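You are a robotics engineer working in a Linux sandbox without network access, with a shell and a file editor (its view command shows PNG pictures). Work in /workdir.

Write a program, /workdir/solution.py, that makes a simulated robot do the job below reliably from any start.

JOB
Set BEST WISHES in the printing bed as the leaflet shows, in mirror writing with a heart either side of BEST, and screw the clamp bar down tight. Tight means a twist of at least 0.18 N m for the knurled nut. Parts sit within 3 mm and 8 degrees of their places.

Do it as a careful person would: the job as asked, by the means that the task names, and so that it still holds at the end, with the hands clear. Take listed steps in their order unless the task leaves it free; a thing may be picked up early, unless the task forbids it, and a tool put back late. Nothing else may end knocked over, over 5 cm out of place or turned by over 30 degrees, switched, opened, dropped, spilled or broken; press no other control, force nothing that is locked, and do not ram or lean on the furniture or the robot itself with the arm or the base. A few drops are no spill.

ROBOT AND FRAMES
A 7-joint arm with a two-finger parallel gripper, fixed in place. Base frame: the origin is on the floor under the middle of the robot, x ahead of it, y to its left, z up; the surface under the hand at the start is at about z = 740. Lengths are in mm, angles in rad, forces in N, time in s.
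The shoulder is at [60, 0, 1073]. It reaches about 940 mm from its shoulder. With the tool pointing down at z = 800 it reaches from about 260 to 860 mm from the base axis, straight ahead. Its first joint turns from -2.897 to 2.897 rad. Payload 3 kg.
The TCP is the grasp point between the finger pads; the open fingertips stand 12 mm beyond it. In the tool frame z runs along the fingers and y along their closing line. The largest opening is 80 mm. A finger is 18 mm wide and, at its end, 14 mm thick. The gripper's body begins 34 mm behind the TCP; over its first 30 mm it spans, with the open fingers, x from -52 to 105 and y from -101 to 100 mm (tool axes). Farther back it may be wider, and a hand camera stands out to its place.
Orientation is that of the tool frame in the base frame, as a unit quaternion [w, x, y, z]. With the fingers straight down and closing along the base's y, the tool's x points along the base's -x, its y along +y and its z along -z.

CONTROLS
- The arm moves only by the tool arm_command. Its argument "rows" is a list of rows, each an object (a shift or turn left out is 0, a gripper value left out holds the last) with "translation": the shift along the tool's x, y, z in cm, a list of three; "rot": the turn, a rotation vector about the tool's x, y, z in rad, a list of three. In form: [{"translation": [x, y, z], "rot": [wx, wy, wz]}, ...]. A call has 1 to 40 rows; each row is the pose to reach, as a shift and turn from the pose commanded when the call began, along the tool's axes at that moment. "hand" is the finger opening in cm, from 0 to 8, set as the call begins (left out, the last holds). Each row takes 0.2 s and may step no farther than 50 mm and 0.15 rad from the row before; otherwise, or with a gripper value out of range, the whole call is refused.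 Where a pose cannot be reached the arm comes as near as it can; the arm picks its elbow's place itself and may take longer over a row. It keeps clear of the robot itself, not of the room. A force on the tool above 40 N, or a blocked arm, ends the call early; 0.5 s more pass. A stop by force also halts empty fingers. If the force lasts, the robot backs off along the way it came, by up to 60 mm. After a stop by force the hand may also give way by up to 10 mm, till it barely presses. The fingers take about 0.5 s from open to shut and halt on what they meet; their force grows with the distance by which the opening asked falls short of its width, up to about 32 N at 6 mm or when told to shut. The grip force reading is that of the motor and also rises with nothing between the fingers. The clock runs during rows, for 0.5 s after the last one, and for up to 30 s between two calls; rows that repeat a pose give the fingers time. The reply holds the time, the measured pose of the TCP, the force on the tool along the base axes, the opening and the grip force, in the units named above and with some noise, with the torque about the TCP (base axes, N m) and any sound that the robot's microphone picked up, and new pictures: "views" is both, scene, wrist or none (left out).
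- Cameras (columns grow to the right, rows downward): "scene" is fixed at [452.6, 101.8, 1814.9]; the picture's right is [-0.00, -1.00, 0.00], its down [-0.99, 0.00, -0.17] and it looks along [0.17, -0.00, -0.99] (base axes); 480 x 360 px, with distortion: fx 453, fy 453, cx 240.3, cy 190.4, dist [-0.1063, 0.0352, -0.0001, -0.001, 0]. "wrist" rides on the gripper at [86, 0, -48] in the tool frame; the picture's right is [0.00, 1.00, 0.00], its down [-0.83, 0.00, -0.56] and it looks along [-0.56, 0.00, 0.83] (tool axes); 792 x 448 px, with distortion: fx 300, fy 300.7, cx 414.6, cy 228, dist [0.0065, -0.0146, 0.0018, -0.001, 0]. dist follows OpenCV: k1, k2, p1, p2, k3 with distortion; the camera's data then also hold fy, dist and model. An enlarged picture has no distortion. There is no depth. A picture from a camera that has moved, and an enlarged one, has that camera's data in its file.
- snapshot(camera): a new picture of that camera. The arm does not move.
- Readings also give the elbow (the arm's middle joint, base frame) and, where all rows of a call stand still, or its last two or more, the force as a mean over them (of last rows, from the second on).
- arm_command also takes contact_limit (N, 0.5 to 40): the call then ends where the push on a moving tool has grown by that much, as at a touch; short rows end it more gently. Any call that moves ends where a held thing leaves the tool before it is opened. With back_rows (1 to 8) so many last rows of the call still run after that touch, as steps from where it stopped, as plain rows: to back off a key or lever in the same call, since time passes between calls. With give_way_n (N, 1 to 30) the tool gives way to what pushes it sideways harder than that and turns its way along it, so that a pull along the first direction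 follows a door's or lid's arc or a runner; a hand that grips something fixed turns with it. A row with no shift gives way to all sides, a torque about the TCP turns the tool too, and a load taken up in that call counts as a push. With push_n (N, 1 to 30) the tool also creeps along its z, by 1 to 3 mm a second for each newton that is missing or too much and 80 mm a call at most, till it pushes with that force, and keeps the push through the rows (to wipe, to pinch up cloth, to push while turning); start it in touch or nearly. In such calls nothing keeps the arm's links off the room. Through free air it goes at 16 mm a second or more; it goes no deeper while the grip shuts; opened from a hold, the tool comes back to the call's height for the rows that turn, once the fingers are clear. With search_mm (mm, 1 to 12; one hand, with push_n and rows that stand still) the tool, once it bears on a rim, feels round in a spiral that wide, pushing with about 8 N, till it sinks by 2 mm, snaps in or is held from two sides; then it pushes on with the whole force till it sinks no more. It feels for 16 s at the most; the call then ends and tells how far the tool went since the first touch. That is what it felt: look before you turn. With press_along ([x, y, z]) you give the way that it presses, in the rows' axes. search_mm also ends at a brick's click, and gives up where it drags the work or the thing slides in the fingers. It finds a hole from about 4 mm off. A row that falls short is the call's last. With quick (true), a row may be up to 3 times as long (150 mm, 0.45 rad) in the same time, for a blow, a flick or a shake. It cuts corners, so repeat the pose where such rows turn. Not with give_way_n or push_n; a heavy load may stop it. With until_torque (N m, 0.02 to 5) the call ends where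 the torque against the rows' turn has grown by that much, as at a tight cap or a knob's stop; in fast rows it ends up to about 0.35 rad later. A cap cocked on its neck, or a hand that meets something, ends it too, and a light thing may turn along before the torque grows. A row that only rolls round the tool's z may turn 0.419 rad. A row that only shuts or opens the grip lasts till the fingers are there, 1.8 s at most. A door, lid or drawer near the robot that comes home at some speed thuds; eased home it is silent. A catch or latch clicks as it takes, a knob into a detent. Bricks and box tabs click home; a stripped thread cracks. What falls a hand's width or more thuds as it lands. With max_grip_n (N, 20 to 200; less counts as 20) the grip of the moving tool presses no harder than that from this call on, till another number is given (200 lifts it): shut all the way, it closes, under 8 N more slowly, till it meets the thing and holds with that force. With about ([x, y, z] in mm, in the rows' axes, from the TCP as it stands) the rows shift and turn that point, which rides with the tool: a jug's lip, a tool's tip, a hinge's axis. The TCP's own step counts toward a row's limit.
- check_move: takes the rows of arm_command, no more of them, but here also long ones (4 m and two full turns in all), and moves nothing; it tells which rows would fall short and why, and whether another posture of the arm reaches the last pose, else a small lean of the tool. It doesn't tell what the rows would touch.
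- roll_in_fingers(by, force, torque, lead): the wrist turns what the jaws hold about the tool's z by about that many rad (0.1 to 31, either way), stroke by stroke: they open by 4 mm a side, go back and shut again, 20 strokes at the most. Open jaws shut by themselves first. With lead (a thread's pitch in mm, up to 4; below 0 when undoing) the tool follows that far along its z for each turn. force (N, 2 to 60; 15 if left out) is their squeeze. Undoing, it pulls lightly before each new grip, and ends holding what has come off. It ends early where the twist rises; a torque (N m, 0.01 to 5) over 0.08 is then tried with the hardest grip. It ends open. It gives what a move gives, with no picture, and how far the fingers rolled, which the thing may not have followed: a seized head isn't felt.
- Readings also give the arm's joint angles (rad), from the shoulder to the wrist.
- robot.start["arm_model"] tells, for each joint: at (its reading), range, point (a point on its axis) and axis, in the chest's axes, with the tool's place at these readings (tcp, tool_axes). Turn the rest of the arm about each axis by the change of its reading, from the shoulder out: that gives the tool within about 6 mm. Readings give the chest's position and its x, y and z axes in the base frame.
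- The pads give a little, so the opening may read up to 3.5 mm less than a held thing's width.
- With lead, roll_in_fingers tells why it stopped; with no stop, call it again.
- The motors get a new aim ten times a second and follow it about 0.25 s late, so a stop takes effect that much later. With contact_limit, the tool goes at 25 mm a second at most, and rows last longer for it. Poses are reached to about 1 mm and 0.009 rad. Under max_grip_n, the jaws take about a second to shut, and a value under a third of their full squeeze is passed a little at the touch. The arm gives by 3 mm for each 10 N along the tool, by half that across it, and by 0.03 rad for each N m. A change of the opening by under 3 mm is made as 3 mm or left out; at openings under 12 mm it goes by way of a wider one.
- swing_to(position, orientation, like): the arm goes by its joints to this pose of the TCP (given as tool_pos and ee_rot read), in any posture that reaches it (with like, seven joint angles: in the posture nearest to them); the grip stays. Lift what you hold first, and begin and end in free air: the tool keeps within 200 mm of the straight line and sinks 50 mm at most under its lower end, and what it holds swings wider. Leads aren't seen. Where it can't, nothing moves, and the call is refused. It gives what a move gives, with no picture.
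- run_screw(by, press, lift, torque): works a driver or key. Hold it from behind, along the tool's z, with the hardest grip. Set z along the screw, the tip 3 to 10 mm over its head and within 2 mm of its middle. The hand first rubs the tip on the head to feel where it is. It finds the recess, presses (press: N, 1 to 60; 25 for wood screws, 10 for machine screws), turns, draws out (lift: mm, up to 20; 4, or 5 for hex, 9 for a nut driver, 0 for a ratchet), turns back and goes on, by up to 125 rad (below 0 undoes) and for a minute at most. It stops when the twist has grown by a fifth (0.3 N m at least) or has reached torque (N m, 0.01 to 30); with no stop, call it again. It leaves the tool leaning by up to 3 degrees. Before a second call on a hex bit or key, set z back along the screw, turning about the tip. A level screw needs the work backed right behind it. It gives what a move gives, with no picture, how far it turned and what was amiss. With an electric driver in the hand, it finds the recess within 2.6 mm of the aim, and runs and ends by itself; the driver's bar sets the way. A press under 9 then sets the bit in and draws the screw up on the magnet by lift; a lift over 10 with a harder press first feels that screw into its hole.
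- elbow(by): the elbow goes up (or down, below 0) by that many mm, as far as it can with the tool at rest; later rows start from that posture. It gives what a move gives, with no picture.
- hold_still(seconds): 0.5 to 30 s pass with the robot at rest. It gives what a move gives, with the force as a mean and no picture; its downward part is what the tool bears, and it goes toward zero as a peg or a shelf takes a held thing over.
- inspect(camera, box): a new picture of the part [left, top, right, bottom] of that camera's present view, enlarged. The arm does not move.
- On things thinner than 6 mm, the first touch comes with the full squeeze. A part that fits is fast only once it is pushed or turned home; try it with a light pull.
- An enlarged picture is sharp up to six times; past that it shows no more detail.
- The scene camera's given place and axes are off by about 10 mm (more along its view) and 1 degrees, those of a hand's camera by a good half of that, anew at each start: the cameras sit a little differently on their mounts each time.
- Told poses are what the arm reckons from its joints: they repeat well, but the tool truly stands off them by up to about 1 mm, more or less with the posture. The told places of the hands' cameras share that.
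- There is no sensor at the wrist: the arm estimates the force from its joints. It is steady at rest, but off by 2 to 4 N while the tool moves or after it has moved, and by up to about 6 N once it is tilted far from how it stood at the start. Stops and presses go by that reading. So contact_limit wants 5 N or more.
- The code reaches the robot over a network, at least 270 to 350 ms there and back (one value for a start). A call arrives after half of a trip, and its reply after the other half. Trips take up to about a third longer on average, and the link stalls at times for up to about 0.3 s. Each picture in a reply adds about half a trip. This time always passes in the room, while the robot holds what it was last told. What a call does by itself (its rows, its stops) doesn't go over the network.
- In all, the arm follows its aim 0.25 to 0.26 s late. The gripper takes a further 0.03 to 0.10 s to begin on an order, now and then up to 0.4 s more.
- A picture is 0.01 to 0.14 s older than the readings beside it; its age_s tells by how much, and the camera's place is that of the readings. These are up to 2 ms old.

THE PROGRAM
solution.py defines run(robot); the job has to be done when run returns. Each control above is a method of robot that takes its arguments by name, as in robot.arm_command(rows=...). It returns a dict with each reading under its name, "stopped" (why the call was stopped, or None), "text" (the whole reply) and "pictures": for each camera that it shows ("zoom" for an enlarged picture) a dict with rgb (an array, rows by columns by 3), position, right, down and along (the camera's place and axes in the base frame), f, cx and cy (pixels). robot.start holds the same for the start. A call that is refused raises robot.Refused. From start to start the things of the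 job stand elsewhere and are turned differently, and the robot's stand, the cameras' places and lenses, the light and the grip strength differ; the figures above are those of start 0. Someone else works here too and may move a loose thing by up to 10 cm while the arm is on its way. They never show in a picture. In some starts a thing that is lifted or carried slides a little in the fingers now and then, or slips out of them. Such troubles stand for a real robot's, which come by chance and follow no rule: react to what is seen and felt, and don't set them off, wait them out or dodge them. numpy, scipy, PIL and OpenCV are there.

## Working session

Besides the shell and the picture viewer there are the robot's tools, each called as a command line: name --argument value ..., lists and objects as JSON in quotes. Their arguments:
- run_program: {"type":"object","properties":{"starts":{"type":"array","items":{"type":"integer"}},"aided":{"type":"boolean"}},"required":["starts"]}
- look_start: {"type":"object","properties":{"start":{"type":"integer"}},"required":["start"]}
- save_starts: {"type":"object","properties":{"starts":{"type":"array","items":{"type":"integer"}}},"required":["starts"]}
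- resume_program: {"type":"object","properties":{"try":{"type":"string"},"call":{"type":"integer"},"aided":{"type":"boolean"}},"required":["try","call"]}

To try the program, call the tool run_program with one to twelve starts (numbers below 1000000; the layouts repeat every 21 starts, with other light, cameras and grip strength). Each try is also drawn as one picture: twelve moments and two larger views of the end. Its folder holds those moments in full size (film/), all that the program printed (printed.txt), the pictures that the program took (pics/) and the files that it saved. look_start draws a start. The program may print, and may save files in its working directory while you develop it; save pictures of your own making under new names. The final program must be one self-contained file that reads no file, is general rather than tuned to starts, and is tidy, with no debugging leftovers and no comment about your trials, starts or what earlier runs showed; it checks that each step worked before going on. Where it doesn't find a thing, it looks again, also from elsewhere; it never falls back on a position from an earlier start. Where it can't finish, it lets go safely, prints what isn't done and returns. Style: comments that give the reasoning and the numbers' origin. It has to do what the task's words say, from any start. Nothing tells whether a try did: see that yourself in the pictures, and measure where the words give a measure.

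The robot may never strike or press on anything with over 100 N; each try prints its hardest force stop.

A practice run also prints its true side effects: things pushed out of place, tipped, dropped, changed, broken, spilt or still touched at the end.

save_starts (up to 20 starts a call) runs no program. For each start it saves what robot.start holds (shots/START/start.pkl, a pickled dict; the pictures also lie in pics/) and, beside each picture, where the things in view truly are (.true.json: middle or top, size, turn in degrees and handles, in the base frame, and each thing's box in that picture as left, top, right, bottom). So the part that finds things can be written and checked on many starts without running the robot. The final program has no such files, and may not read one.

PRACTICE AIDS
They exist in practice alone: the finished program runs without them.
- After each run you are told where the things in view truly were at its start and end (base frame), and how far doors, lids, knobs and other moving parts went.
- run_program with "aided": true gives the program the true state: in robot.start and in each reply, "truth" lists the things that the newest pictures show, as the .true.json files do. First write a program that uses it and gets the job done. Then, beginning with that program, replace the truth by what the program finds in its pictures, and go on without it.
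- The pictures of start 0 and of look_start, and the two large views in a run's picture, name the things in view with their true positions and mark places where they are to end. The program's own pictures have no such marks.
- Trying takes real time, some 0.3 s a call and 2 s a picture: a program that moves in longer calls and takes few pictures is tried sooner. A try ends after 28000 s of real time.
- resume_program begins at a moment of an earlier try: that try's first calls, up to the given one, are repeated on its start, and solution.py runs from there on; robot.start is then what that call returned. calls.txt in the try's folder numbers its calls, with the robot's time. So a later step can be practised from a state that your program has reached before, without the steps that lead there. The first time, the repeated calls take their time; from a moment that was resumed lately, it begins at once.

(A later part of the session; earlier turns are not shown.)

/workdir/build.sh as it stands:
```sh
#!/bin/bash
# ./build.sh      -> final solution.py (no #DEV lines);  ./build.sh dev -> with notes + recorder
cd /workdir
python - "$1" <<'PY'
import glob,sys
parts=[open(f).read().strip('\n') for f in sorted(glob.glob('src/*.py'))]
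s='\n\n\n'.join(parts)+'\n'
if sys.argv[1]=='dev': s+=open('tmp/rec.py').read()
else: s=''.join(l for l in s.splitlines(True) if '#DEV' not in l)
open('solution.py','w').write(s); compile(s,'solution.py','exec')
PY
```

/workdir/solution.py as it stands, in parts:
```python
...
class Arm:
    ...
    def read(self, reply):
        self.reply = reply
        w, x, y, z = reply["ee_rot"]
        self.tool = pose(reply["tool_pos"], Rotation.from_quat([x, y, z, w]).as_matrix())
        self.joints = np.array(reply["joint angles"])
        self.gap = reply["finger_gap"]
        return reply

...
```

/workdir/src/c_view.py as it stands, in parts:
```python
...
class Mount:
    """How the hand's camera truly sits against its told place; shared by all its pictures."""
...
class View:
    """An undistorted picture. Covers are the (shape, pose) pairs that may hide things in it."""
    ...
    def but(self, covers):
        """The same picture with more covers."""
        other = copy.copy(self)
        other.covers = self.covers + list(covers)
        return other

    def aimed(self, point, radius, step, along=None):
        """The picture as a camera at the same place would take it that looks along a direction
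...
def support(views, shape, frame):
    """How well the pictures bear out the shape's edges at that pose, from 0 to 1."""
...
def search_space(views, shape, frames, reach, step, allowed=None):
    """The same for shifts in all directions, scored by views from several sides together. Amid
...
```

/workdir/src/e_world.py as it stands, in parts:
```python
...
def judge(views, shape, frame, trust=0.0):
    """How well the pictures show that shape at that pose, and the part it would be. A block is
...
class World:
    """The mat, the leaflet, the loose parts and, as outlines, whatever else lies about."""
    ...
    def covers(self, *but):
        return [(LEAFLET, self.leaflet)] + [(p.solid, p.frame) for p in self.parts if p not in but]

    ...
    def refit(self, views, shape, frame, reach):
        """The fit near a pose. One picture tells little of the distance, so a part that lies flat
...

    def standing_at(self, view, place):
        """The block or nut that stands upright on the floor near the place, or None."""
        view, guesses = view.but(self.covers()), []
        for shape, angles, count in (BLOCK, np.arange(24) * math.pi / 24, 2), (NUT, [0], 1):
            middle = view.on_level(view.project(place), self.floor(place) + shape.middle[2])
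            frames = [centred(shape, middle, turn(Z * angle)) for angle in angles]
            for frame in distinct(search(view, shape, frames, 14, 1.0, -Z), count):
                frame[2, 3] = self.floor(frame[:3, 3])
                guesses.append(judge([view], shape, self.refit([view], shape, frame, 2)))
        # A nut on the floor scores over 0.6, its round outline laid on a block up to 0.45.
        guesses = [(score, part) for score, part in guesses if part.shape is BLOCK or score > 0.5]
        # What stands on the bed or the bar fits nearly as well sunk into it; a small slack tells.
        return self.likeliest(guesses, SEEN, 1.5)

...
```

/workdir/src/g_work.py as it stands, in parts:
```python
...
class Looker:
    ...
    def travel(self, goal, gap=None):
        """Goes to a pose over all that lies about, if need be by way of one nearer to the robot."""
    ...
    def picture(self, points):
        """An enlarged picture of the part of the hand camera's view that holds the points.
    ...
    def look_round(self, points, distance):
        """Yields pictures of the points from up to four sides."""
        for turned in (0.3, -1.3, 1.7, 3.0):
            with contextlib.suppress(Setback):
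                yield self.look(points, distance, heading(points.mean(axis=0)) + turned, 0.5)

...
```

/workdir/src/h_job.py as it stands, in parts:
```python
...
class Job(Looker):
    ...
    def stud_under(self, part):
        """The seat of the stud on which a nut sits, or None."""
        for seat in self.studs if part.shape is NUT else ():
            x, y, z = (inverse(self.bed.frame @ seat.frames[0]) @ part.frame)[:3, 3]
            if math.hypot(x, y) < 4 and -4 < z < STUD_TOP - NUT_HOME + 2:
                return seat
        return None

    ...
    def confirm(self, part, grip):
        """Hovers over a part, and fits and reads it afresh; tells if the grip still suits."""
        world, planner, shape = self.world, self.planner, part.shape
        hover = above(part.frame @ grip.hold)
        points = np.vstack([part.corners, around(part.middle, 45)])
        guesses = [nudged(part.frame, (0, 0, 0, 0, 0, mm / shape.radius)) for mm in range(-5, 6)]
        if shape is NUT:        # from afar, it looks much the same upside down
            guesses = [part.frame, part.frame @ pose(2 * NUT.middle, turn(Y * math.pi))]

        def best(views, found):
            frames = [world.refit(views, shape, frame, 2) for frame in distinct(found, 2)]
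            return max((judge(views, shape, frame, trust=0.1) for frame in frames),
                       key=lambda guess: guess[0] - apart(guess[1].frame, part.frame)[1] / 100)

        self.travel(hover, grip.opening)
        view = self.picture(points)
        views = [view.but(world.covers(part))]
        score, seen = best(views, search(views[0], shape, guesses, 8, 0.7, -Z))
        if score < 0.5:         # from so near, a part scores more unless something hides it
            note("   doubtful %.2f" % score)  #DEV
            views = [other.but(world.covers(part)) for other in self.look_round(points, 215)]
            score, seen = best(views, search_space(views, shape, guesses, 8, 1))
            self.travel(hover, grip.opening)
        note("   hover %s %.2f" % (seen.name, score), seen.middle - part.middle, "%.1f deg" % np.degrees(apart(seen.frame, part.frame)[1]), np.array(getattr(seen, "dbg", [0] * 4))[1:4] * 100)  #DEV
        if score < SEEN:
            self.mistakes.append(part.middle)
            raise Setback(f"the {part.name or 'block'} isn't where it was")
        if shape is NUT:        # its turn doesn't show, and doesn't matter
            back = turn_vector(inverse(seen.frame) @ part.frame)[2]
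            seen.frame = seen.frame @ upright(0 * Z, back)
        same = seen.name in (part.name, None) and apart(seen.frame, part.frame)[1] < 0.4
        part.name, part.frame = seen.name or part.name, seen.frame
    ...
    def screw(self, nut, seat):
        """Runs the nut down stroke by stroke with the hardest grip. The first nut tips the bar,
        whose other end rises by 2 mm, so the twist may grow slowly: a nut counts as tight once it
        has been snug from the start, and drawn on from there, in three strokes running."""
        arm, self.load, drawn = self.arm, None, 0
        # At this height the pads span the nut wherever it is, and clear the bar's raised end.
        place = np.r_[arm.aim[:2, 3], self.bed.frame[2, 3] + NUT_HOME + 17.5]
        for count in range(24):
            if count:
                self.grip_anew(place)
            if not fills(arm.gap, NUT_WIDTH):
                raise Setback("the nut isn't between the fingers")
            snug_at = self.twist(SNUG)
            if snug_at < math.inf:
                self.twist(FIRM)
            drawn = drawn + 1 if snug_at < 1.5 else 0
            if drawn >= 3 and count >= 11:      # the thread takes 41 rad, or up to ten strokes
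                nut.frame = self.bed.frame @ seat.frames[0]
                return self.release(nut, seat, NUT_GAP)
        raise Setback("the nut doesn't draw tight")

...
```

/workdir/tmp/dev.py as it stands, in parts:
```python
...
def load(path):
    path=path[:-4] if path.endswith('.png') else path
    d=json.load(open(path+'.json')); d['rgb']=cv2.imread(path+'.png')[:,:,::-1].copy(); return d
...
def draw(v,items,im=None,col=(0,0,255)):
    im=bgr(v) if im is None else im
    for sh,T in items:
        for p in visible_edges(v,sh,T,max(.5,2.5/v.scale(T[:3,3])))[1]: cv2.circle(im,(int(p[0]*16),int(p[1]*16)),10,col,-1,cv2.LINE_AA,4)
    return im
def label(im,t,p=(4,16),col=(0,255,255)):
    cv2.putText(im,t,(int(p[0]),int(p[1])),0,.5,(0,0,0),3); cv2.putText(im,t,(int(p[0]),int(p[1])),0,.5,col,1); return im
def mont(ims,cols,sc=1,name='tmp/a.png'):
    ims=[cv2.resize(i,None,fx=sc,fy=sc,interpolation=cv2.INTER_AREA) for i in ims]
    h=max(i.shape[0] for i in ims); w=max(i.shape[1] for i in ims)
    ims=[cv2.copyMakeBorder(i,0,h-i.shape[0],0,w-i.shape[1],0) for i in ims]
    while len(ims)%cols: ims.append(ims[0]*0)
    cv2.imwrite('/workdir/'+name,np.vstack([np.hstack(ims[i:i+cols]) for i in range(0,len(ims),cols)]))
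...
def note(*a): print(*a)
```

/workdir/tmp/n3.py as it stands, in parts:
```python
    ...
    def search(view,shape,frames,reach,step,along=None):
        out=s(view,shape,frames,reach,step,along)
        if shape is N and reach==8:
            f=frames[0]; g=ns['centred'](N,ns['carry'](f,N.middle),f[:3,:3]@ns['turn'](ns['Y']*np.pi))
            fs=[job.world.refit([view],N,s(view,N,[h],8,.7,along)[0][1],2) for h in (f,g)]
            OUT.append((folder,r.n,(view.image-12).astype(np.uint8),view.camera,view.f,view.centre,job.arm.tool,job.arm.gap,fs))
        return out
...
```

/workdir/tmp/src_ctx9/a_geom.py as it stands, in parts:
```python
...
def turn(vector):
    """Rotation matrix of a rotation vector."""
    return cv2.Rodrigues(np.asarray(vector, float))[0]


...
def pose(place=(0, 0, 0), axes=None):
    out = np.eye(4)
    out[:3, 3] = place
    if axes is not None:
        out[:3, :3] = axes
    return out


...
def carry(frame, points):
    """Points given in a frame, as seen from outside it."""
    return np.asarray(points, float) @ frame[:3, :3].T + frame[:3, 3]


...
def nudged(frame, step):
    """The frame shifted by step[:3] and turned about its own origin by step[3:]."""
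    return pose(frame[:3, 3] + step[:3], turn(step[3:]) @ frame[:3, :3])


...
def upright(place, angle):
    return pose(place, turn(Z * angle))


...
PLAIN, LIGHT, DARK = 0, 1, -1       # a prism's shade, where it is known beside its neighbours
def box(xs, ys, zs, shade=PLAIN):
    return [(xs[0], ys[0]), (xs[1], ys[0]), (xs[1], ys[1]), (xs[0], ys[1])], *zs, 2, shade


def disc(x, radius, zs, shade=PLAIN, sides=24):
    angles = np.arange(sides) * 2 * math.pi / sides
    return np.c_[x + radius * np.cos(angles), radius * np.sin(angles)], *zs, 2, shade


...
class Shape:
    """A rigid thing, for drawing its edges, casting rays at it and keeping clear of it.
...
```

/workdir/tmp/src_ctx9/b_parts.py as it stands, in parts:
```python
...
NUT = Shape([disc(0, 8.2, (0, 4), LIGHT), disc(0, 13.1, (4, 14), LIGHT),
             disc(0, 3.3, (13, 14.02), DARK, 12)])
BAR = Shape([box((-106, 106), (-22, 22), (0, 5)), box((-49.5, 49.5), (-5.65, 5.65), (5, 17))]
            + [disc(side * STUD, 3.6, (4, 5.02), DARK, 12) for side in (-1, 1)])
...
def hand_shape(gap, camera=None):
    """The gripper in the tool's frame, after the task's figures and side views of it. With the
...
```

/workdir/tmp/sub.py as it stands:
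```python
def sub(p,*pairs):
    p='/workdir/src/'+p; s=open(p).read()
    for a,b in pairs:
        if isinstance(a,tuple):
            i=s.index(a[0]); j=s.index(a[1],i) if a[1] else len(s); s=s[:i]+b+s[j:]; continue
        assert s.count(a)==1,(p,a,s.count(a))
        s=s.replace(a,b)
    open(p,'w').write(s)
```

View /workdir/tmp/a.png

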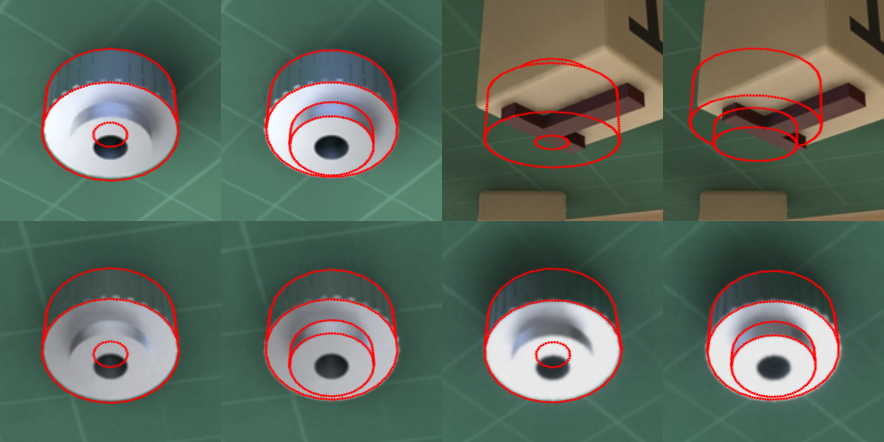

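```bash
cd /workdir/tmp && cat > e1.py <<'EOF'
from sub import sub
sub('b_parts.py',('disc(0, 3.3, (13, 14.02), DARK, 12)','disc(0, 3.3, (-0.02, 14.02), DARK, 12)'))
EOF
python3 e1.py; cat > n4.py <<'EOF'
from dev import *
HOLE=Shape([disc(0,3.3,(13.9,14),DARK,12)])
w=World(upright((650,100,748),-math.pi/2)); ims=[]
for f in sorted(glob.glob('nuts_*.pkl')):
    for folder,n,im,cam,fl,c,tool,gap,fs in pickle.load(open(f,'rb')):
        if abs(fs[0][2,2])<.5: continue
        v=View(im.astype(np.float32)+12,cam,fl,c,Mount(),[(hand_shape(gap+2),tool)])
        w.mat=upright((*fs[0][:2,3],748),0)
        fs=[w.refit([v],NUT,f,2) for f in sorted(fs,key=lambda f:-f[2,2])]
        a=[support([v],NUT,f) for f in fs]; h=[support([v],HOLE,upright(carry(f,NUT.middle)-7*Z,0)) for f in fs]
        if -.15<a[0]-a[1]<.3:
            print(folder[2:],n,'%.2f %.2f  d %.2f | hole %.2f %.2f d %.2f'%(*a,a[0]-a[1],*h,h[0]-h[1]),'z %.0f'%fs[0][2,3])
        if 0<(a[0]-a[1])<.25 and len(ims)<16:
            s=v.aimed(carry(fs[0],NUT.middle),22,.2); ims+=[label(draw(s,[(NUT,f)]),str(n)) for f in fs]
mont(ims,4)
EOF
python3 n4.py | sort -k6 -n
```

```text
3_start2682 353 0.57 0.71  d -0.14 | hole 0.02 0.62 d -0.60 z 748
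2_start2682 334 0.53 0.66  d -0.13 | hole 0.02 0.60 d -0.59 z 748
2_start2647 502 0.50 0.61  d -0.11 | hole 0.04 0.61 d -0.57 z 748
2_start2647 190 0.58 0.67  d -0.09 | hole 0.15 0.58 d -0.43 z 748
2_start2682 432 0.62 0.70  d -0.08 | hole 0.05 0.62 d -0.57 z 748
3_start2682 251 0.59 0.66  d -0.08 | hole 0.06 0.61 d -0.55 z 748
3_start2682 177 0.61 0.68  d -0.07 | hole 0.08 0.62 d -0.54 z 748
2_start2683 94 0.13 0.19  d -0.05 | hole 0.07 0.10 d -0.02 z 748
3_start2647 130 0.58 0.61  d -0.03 | hole 0.03 0.61 d -0.58 z 748
3_start2647 267 0.59 0.62  d -0.03 | hole 0.02 0.57 d -0.55 z 748
2_start510 638 0.68 0.68  d 0.01 | hole 0.15 0.61 d -0.46 z 761
3_start2682 355 0.72 0.72  d 0.01 | hole 0.48 0.61 d -0.14 z 748
2_start510 545 0.63 0.61  d 0.02 | hole 0.09 0.14 d -0.05 z 762
2_start510 692 0.56 0.53  d 0.03 | hole 0.04 0.58 d -0.53 z 744
3_start526 118 0.75 0.71  d 0.04 | hole 0.46 0.59 d -0.13 z 748
2_start510 397 0.69 0.59  d 0.10 | hole 0.08 0.55 d -0.47 z 767
2_start510 442 0.68 0.57  d 0.11 | hole 0.03 0.56 d -0.53 z 767
3_start526 248 0.79 0.68  d 0.11 | hole 0.43 0.59 d -0.16 z 748
3_start2647 232 0.80 0.62  d 0.18 | hole 0.47 0.58 d -0.11 z 748
```

View /workdir/tmp/a.png

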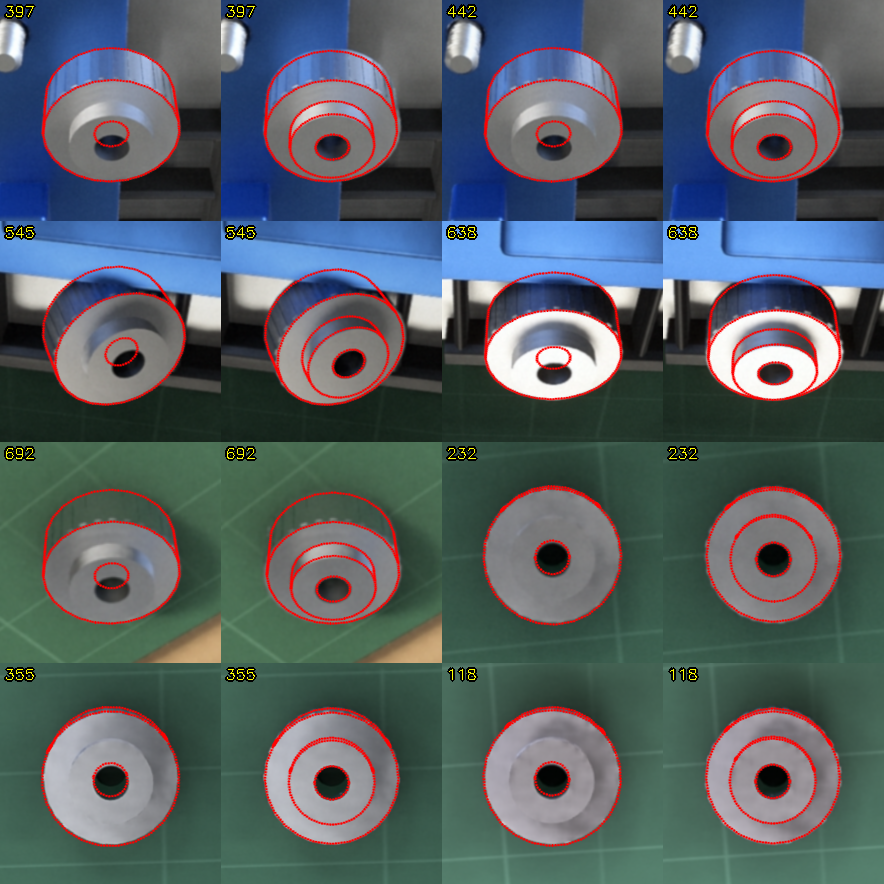

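```bash
cd /workdir/tmp && cat > e1.py <<'EOF'
from sub import sub
sub('b_parts.py',('''BAR = Shape([box((-106''','''NUT_MOUTHS = Shape([disc(0, 3.3, zs, DARK, 12) for zs in ((-0.1, 0), (14, 14.1))])
BAR = Shape([box((-106'''))
sub('e_world.py',('''    def standing_at(self''','''    def way_up(self, views, frame):
        """A nut's pose, turned over if its hole shows clearly better so. The outline tells little,
        but on one side the hole's mouth lies on the collar, 4 mm off the head."""
        over = frame @ pose(2 * NUT.middle, turn(Y * math.pi))
        over = self.refit(views, NUT, search(views[0], NUT, [over], 8, 0.7, -Z)[0][1], 2)
        kept, turned = (support([view.but([(NUT, each)]) for view in views], NUT_MOUTHS, each)
                        for each in (frame, over))
        note("   mouths %.2f %.2f" % (kept, turned))  #DEV
        return over if turned > kept + 0.1 else frame

    def standing_at(self'''))
sub('h_job.py',
(('''        guesses = [nudged(part.frame, (0, 0, 0, 0, 0, mm / shape.radius))''','''        note("   hover %s'''),
'''        guesses = [nudged(part.frame, (0, 0, 0, 0, 0, mm / shape.radius))
                   for mm in ([0] if shape is NUT else range(-5, 6))]

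        def best(views, found):
            frame = world.refit(views, shape, found[0][1], 2)
            if shape is NUT and not self.stud_under(part):
                frame = world.way_up(views, frame)
            return judge(views, shape, frame, trust=0.1)

        self.travel(hover, grip.opening)
        view = self.picture(points)
        views = [view.but(world.covers(part))]
        score, seen = best(views, search(views[0], shape, guesses, 8, 0.7, -Z))
        if score < 0.5:         # from so near, a part scores more unless something hides it
            note("   doubtful %.2f" % score)  #DEV
            views = [other.but(world.covers(part)) for other in self.look_round(points, 215)]
            score, seen = best(views, search_space(views, shape, guesses, 8, 1))
            self.travel(hover, grip.opening)
'''),
('''        has been snug from the start, and drawn on from there, in three strokes running."""''',
 '''        has been snug from the start, and drawn on from there, in three strokes."""'''),
('''            drawn = drawn + 1 if snug_at < 1.5 else 0
            if drawn >= 3 and count >= 11:      # the thread takes 41 rad, or up to ten strokes
''','''            drawn += snug_at < 1.5 and count >= 10      # the thread takes 41 rad: up to ten strokes
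            if drawn == 3:
'''))
EOF
python3 e1.py; cat > n4.py <<'EOF'
from dev import *
w=World(upright((650,100,748),-math.pi/2)); ims=[]
import dev
L=[]
dev.note=lambda s:L.append(s)
for f in sorted(glob.glob('nuts_*.pkl')):
    for folder,n,im,cam,fl,c,tool,gap,fs in pickle.load(open(f,'rb')):
        v=View(im.astype(np.float32)+12,cam,fl,c,Mount(),[(hand_shape(gap+2),tool)])
        w.mat=upright((*fs[0][:2,3],748),0)
        r=[w.way_up([v],w.refit([v],NUT,f,2)) for f in fs]
        agree=r[0][:3,2]@r[1][:3,2]>0
        if not agree or abs(fs[0][2,2])<.5: print(folder[2:],n,'edge' if abs(fs[0][2,2])<.5 else 'flat',L[-2:],agree)
        if len(ims)<84: ims.append(draw(v.aimed(carry(fs[0],NUT.middle),20,.4),[(NUT,r[0])]))
mont(ims,12)
EOF
python3 n4.py
```

```text
2_start2647 117 edge ['   mouths 0.21 0.01', '   mouths 0.01 0.21'] True
2_start2647 145 edge ['   mouths 0.36 0.12', '   mouths 0.12 0.36'] True
2_start2647 203 edge ['   mouths 0.04 0.21', '   mouths 0.21 0.04'] True
2_start2647 309 edge ['   mouths 0.30 0.02', '   mouths 0.02 0.29'] True
2_start2647 337 edge ['   mouths 0.38 0.13', '   mouths 0.13 0.38'] True
2_start2682 115 edge ['   mouths 0.32 0.04', '   mouths 0.04 0.32'] True
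2_start2682 143 edge ['   mouths 0.30 0.12', '   mouths 0.12 0.30'] True
2_start2682 292 edge ['   mouths 0.32 0.11', '   mouths 0.10 0.32'] True
2_start2683 94 flat ['   mouths 0.07 0.18', '   mouths 0.09 0.25'] False
2_start2683 151 edge ['   mouths 0.31 0.11', '   mouths 0.11 0.31'] True
2_start2683 236 edge ['   mouths 0.06 0.48', '   mouths 0.48 0.06'] True
2_start510 113 edge ['   mouths 0.26 0.10', '   mouths 0.10 0.26'] True
2_start510 139 edge ['   mouths 0.43 0.07', '   mouths 0.07 0.43'] True
2_start510 280 edge ['   mouths 0.31 0.04', '   mouths 0.04 0.32'] True
3_start2647 83 edge ['   mouths 0.21 0.20', '   mouths 0.20 0.21'] False
3_start2647 187 edge ['   mouths 0.36 0.19', '   mouths 0.19 0.36'] True
3_start2647 232 flat ['   mouths 0.32 0.33', '   mouths 0.37 0.32'] False
3_start2682 74 edge ['   mouths 0.39 0.09', '   mouths 0.09 0.39'] True
3_start2682 132 edge ['   mouths 0.37 0.10', '   mouths 0.10 0.37'] True
3_start2682 368 edge ['   mouths 0.38 0.01', '   mouths 0.01 0.37'] True
3_start510 112 edge ['   mouths 0.19 0.05', '   mouths 0.05 0.19'] True
3_start510 139 edge ['   mouths 0.29 0.10', '   mouths 0.10 0.29'] True
3_start510 295 edge ['   mouths 0.46 0.02', '   mouths 0.02 0.46'] True
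3_start510 448 edge ['   mouths 0.26 0.01', '   mouths 0.01 0.26'] True
3_start526 74 edge ['   mouths 0.49 0.07', '   mouths 0.07 0.49'] True
3_start526 118 flat ['   mouths 0.32 0.36', '   mouths 0.37 0.31'] False
3_start526 130 edge ['   mouths 0.01 0.28', '   mouths 0.29 0.01'] True
3_start526 175 edge ['   mouths 0.34 0.02', '   mouths 0.02 0.34'] True
3_start526 203 edge ['   mouths 0.36 0.21', '   mouths 0.21 0.36'] True
3_start526 248 flat ['   mouths 0.33 0.33', '   mouths 0.36 0.33'] False
3_start526 400 edge ['   mouths 0.33 0.02', '   mouths 0.02 0.33'] True
```

View /workdir/tmp/a.png

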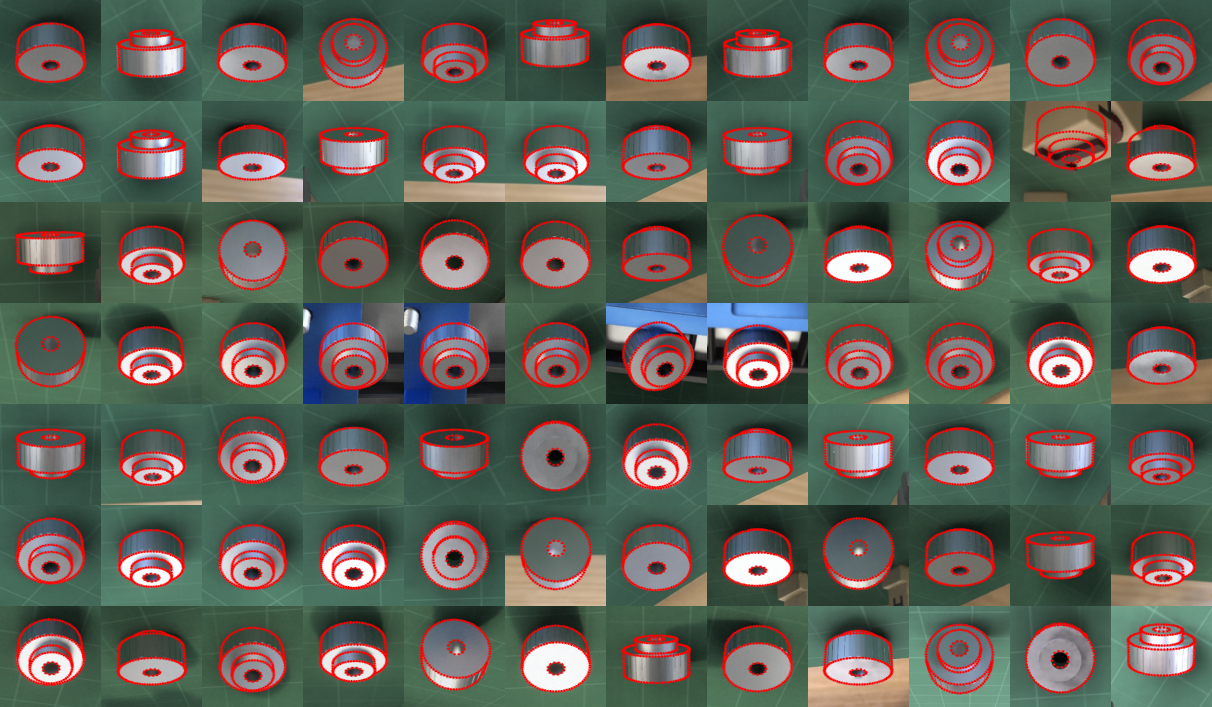

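```bash
cd /workdir && ./build.sh dev && cat tmp/flip.py >> solution.py && python3 -c "import ast;ast.parse(open('solution.py').read())"
```

```text
(no output)
```

run_program --starts '[2647,2682]' --aided true

```text
start 2647: the program ran to its end; ended at 1265 s after 556 calls; force stops 0; side effects: none; picture: runs/044_start2647/film.png
truly, at the start (base frame, mm): printing bed middle [701.0, 47.0, 763.0], turned -89.0 degrees; heart block middle [690.0, -132.0, 764.0], turned -121.0 degrees; letter b block middle [644.0, 309.0, 764.0], turned -90.0 degrees; letter e block middle [725.0, 282.0, 764.0], turned 70.0 degrees; letter s block middle [511.0, -166.0, 764.0], turned 72.0 degrees; letter t block middle [765.0, -252.0, 764.0], turned -171.0 degrees; heart block middle [666.0, 236.0, 764.0], turned -171.0 degrees; letter w block middle [568.0, -232.0, 764.0], turned 136.0 degrees; letter i block middle [625.0, 416.0, 764.0], turned 159.0 degrees; letter s block middle [744.0, -107.0, 764.0], turned 23.0 degrees; letter h block middle [664.0, -202.0, 764.0], turned 24.0 degrees; letter e block middle [785.0, 187.0, 764.0], turned -164.0 degrees; letter s block middle [585.0, 125.0, 764.0], turned -47.0 degrees; clamp bar middle [498.0, 209.0, 756.0], turned 85.0 degrees; knurled nut middle [677.0, 405.0, 755.0], turned -148.0 degrees; knurled nut middle [808.0, -190.0, 755.0], turned -63.0 degrees
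truly, at the end (base frame, mm): printing bed middle [701.0, 47.0, 763.0], turned -89.0 degrees; heart block middle [690.0, -132.0, 764.0], turned -121.0 degrees; letter b block middle [644.0, 309.0, 764.0], turned -90.0 degrees; letter e block middle [725.0, 282.0, 764.0], turned 70.0 degrees; letter s block middle [511.0, -166.0, 764.0], turned 72.0 degrees; letter t block middle [765.0, -252.0, 764.0], turned -171.0 degrees; heart block middle [667.0, 236.0, 764.0], turned -171.0 degrees; letter w block middle [568.0, -232.0, 764.0], turned 136.0 degrees; letter i block middle [625.0, 416.0, 764.0], turned 159.0 degrees; letter s block middle [752.0, -176.0, 764.0], turned 23.0 degrees; letter h block middle [664.0, -202.0, 764.0], turned 24.0 degrees; letter e block middle [785.0, 187.0, 764.0], turned -164.0 degrees; letter s block middle [585.0, 125.0, 764.0], turned -47.0 degrees; clamp bar middle [701.0, 48.0, 774.0], turned 90.0 degrees; knurled nut middle [700.0, 136.0, 778.0], turned -35.0 degrees; knurled nut middle [702.0, -42.0, 777.0], turned 84.0 degrees
Setback: test flip
Setback: test flip
Setback: test flip
Setback: test flip
The type is set and the clamp bar is screwed down.
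cpu 43 calls 556

start 2682: the program ran to its end; ended at 1071 s after 516 calls; force stops 0; side effects: none; picture: runs/044_start2682/film.png
truly, at the start (base frame, mm): printing bed middle [768.0, 101.0, 763.0], turned -88.0 degrees; heart block middle [679.0, -42.0, 764.0], turned -75.0 degrees; letter b block middle [673.0, 380.0, 764.0], turned -165.0 degrees; letter e block middle [729.0, 331.0, 764.0], turned 123.0 degrees; letter s block middle [534.0, -143.0, 759.0], turned -63.0 degrees; letter t block middle [863.0, -199.0, 764.0], turned -83.0 degrees; heart block middle [657.0, 272.0, 764.0], turned -39.0 degrees; letter w block middle [610.0, -230.0, 764.0], turned 11.0 degrees; letter i block middle [736.0, 379.0, 764.0], turned 34.0 degrees; letter s block middle [858.0, -81.0, 764.0], turned 172.0 degrees; letter h block middle [789.0, -260.0, 764.0], turned 180.0 degrees; letter e block middle [848.0, 143.0, 764.0], turned 15.0 degrees; letter s block middle [654.0, 99.0, 764.0], turned -167.0 degrees; clamp bar middle [532.0, 71.0, 754.0], turned 84.0 degrees; knurled nut middle [741.0, 488.0, 755.0], turned -20.0 degrees; knurled nut middle [710.0, -254.0, 755.0], turned -13.0 degrees
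truly, at the end (base frame, mm): printing bed middle [769.0, 102.0, 763.0], turned -88.0 degrees; heart block middle [679.0, -42.0, 764.0], turned -75.0 degrees; letter b block middle [673.0, 380.0, 764.0], turned -165.0 degrees; letter e block middle [729.0, 331.0, 764.0], turned 123.0 degrees; letter s block middle [533.0, -143.0, 759.0], turned -63.0 degrees; letter t block middle [863.0, -199.0, 764.0], turned -83.0 degrees; heart block middle [657.0, 272.0, 764.0], turned -39.0 degrees; letter w block middle [610.0, -230.0, 764.0], turned 11.0 degrees; letter i block middle [736.0, 379.0, 764.0], turned 34.0 degrees; letter s block middle [858.0, -81.0, 764.0], turned 172.0 degrees; letter h block middle [789.0, -260.0, 764.0], turned 180.0 degrees; letter e block middle [848.0, 143.0, 764.0], turned 15.0 degrees; letter s block middle [655.0, 99.0, 764.0], turned -167.0 degrees; clamp bar middle [769.0, 102.0, 774.0], turned 91.0 degrees; knurled nut middle [766.0, 191.0, 778.0], turned -144.0 degrees; knurled nut middle [771.0, 13.0, 777.0], turned 81.0 degrees
Setback: test flip
Setback: test flip
Setback: test flip
Setback: test flip
The type is set and the clamp bar is screwed down.
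cpu 44 calls 516
```

```bash
cd /workdir && ./build.sh; for s in 2647 2682; do echo "=== $s"; grep -E "STATE" runs/044_start$s/log.txt | awk -F'[][]' '{split($4,a," "); printf "%d:%s ", a[3], $6}'; echo; grep mouths runs/044_start$s/log.txt | awk '{printf "%s/%s ",$2,$3}'; echo; python3 - <<EOF
import pickle
start,calls=pickle.load(open('runs/044_start$s/replies.pkl','rb'))
for nm,k,x in calls[::-1]:
    t=x.get('truth') or []
    t=[(q['centre'],q['tilt']) for q in (t if isinstance(t,list) else t['things']) if 'nut' in q['name']]
    if len(t)==2: print(t); break
EOF
done; rm -rf tmp/src_ctx10; cp -r src tmp/src_ctx10; ./build.sh dev
```

```text
=== 2647
1:0 1:0 1:180 1:0 1:180 1:0 1:180 1:180 
0.60/0.08 0.27/0.20 0.16/0.61 0.62/0.04 0.60/0.07 0.40/0.13 0.18/0.61 0.02/0.62 0.33/0.27 0.21/0.06 0.62/0.01 0.05/0.59 0.37/0.32 0.26/0.32 0.61/0.01 
[([700.0, 136.0, 778.0], 0), ([702.0, -42.0, 777.0], 0)]
=== 2682
1:0 1:0 1:0 1:180 1:180 1:180 1:180 1:180 
0.60/0.11 0.36/0.10 0.62/0.08 0.30/0.08 0.12/0.58 0.63/0.07 0.22/0.62 0.09/0.59 0.61/0.22 0.42/0.03 0.61/0.05 0.06/0.62 0.37/0.28 0.45/0.04 0.30/0.03 0.61/0.06 
[([766.0, 191.0, 778.0], 0), ([771.0, 13.0, 777.0], 0)]
```

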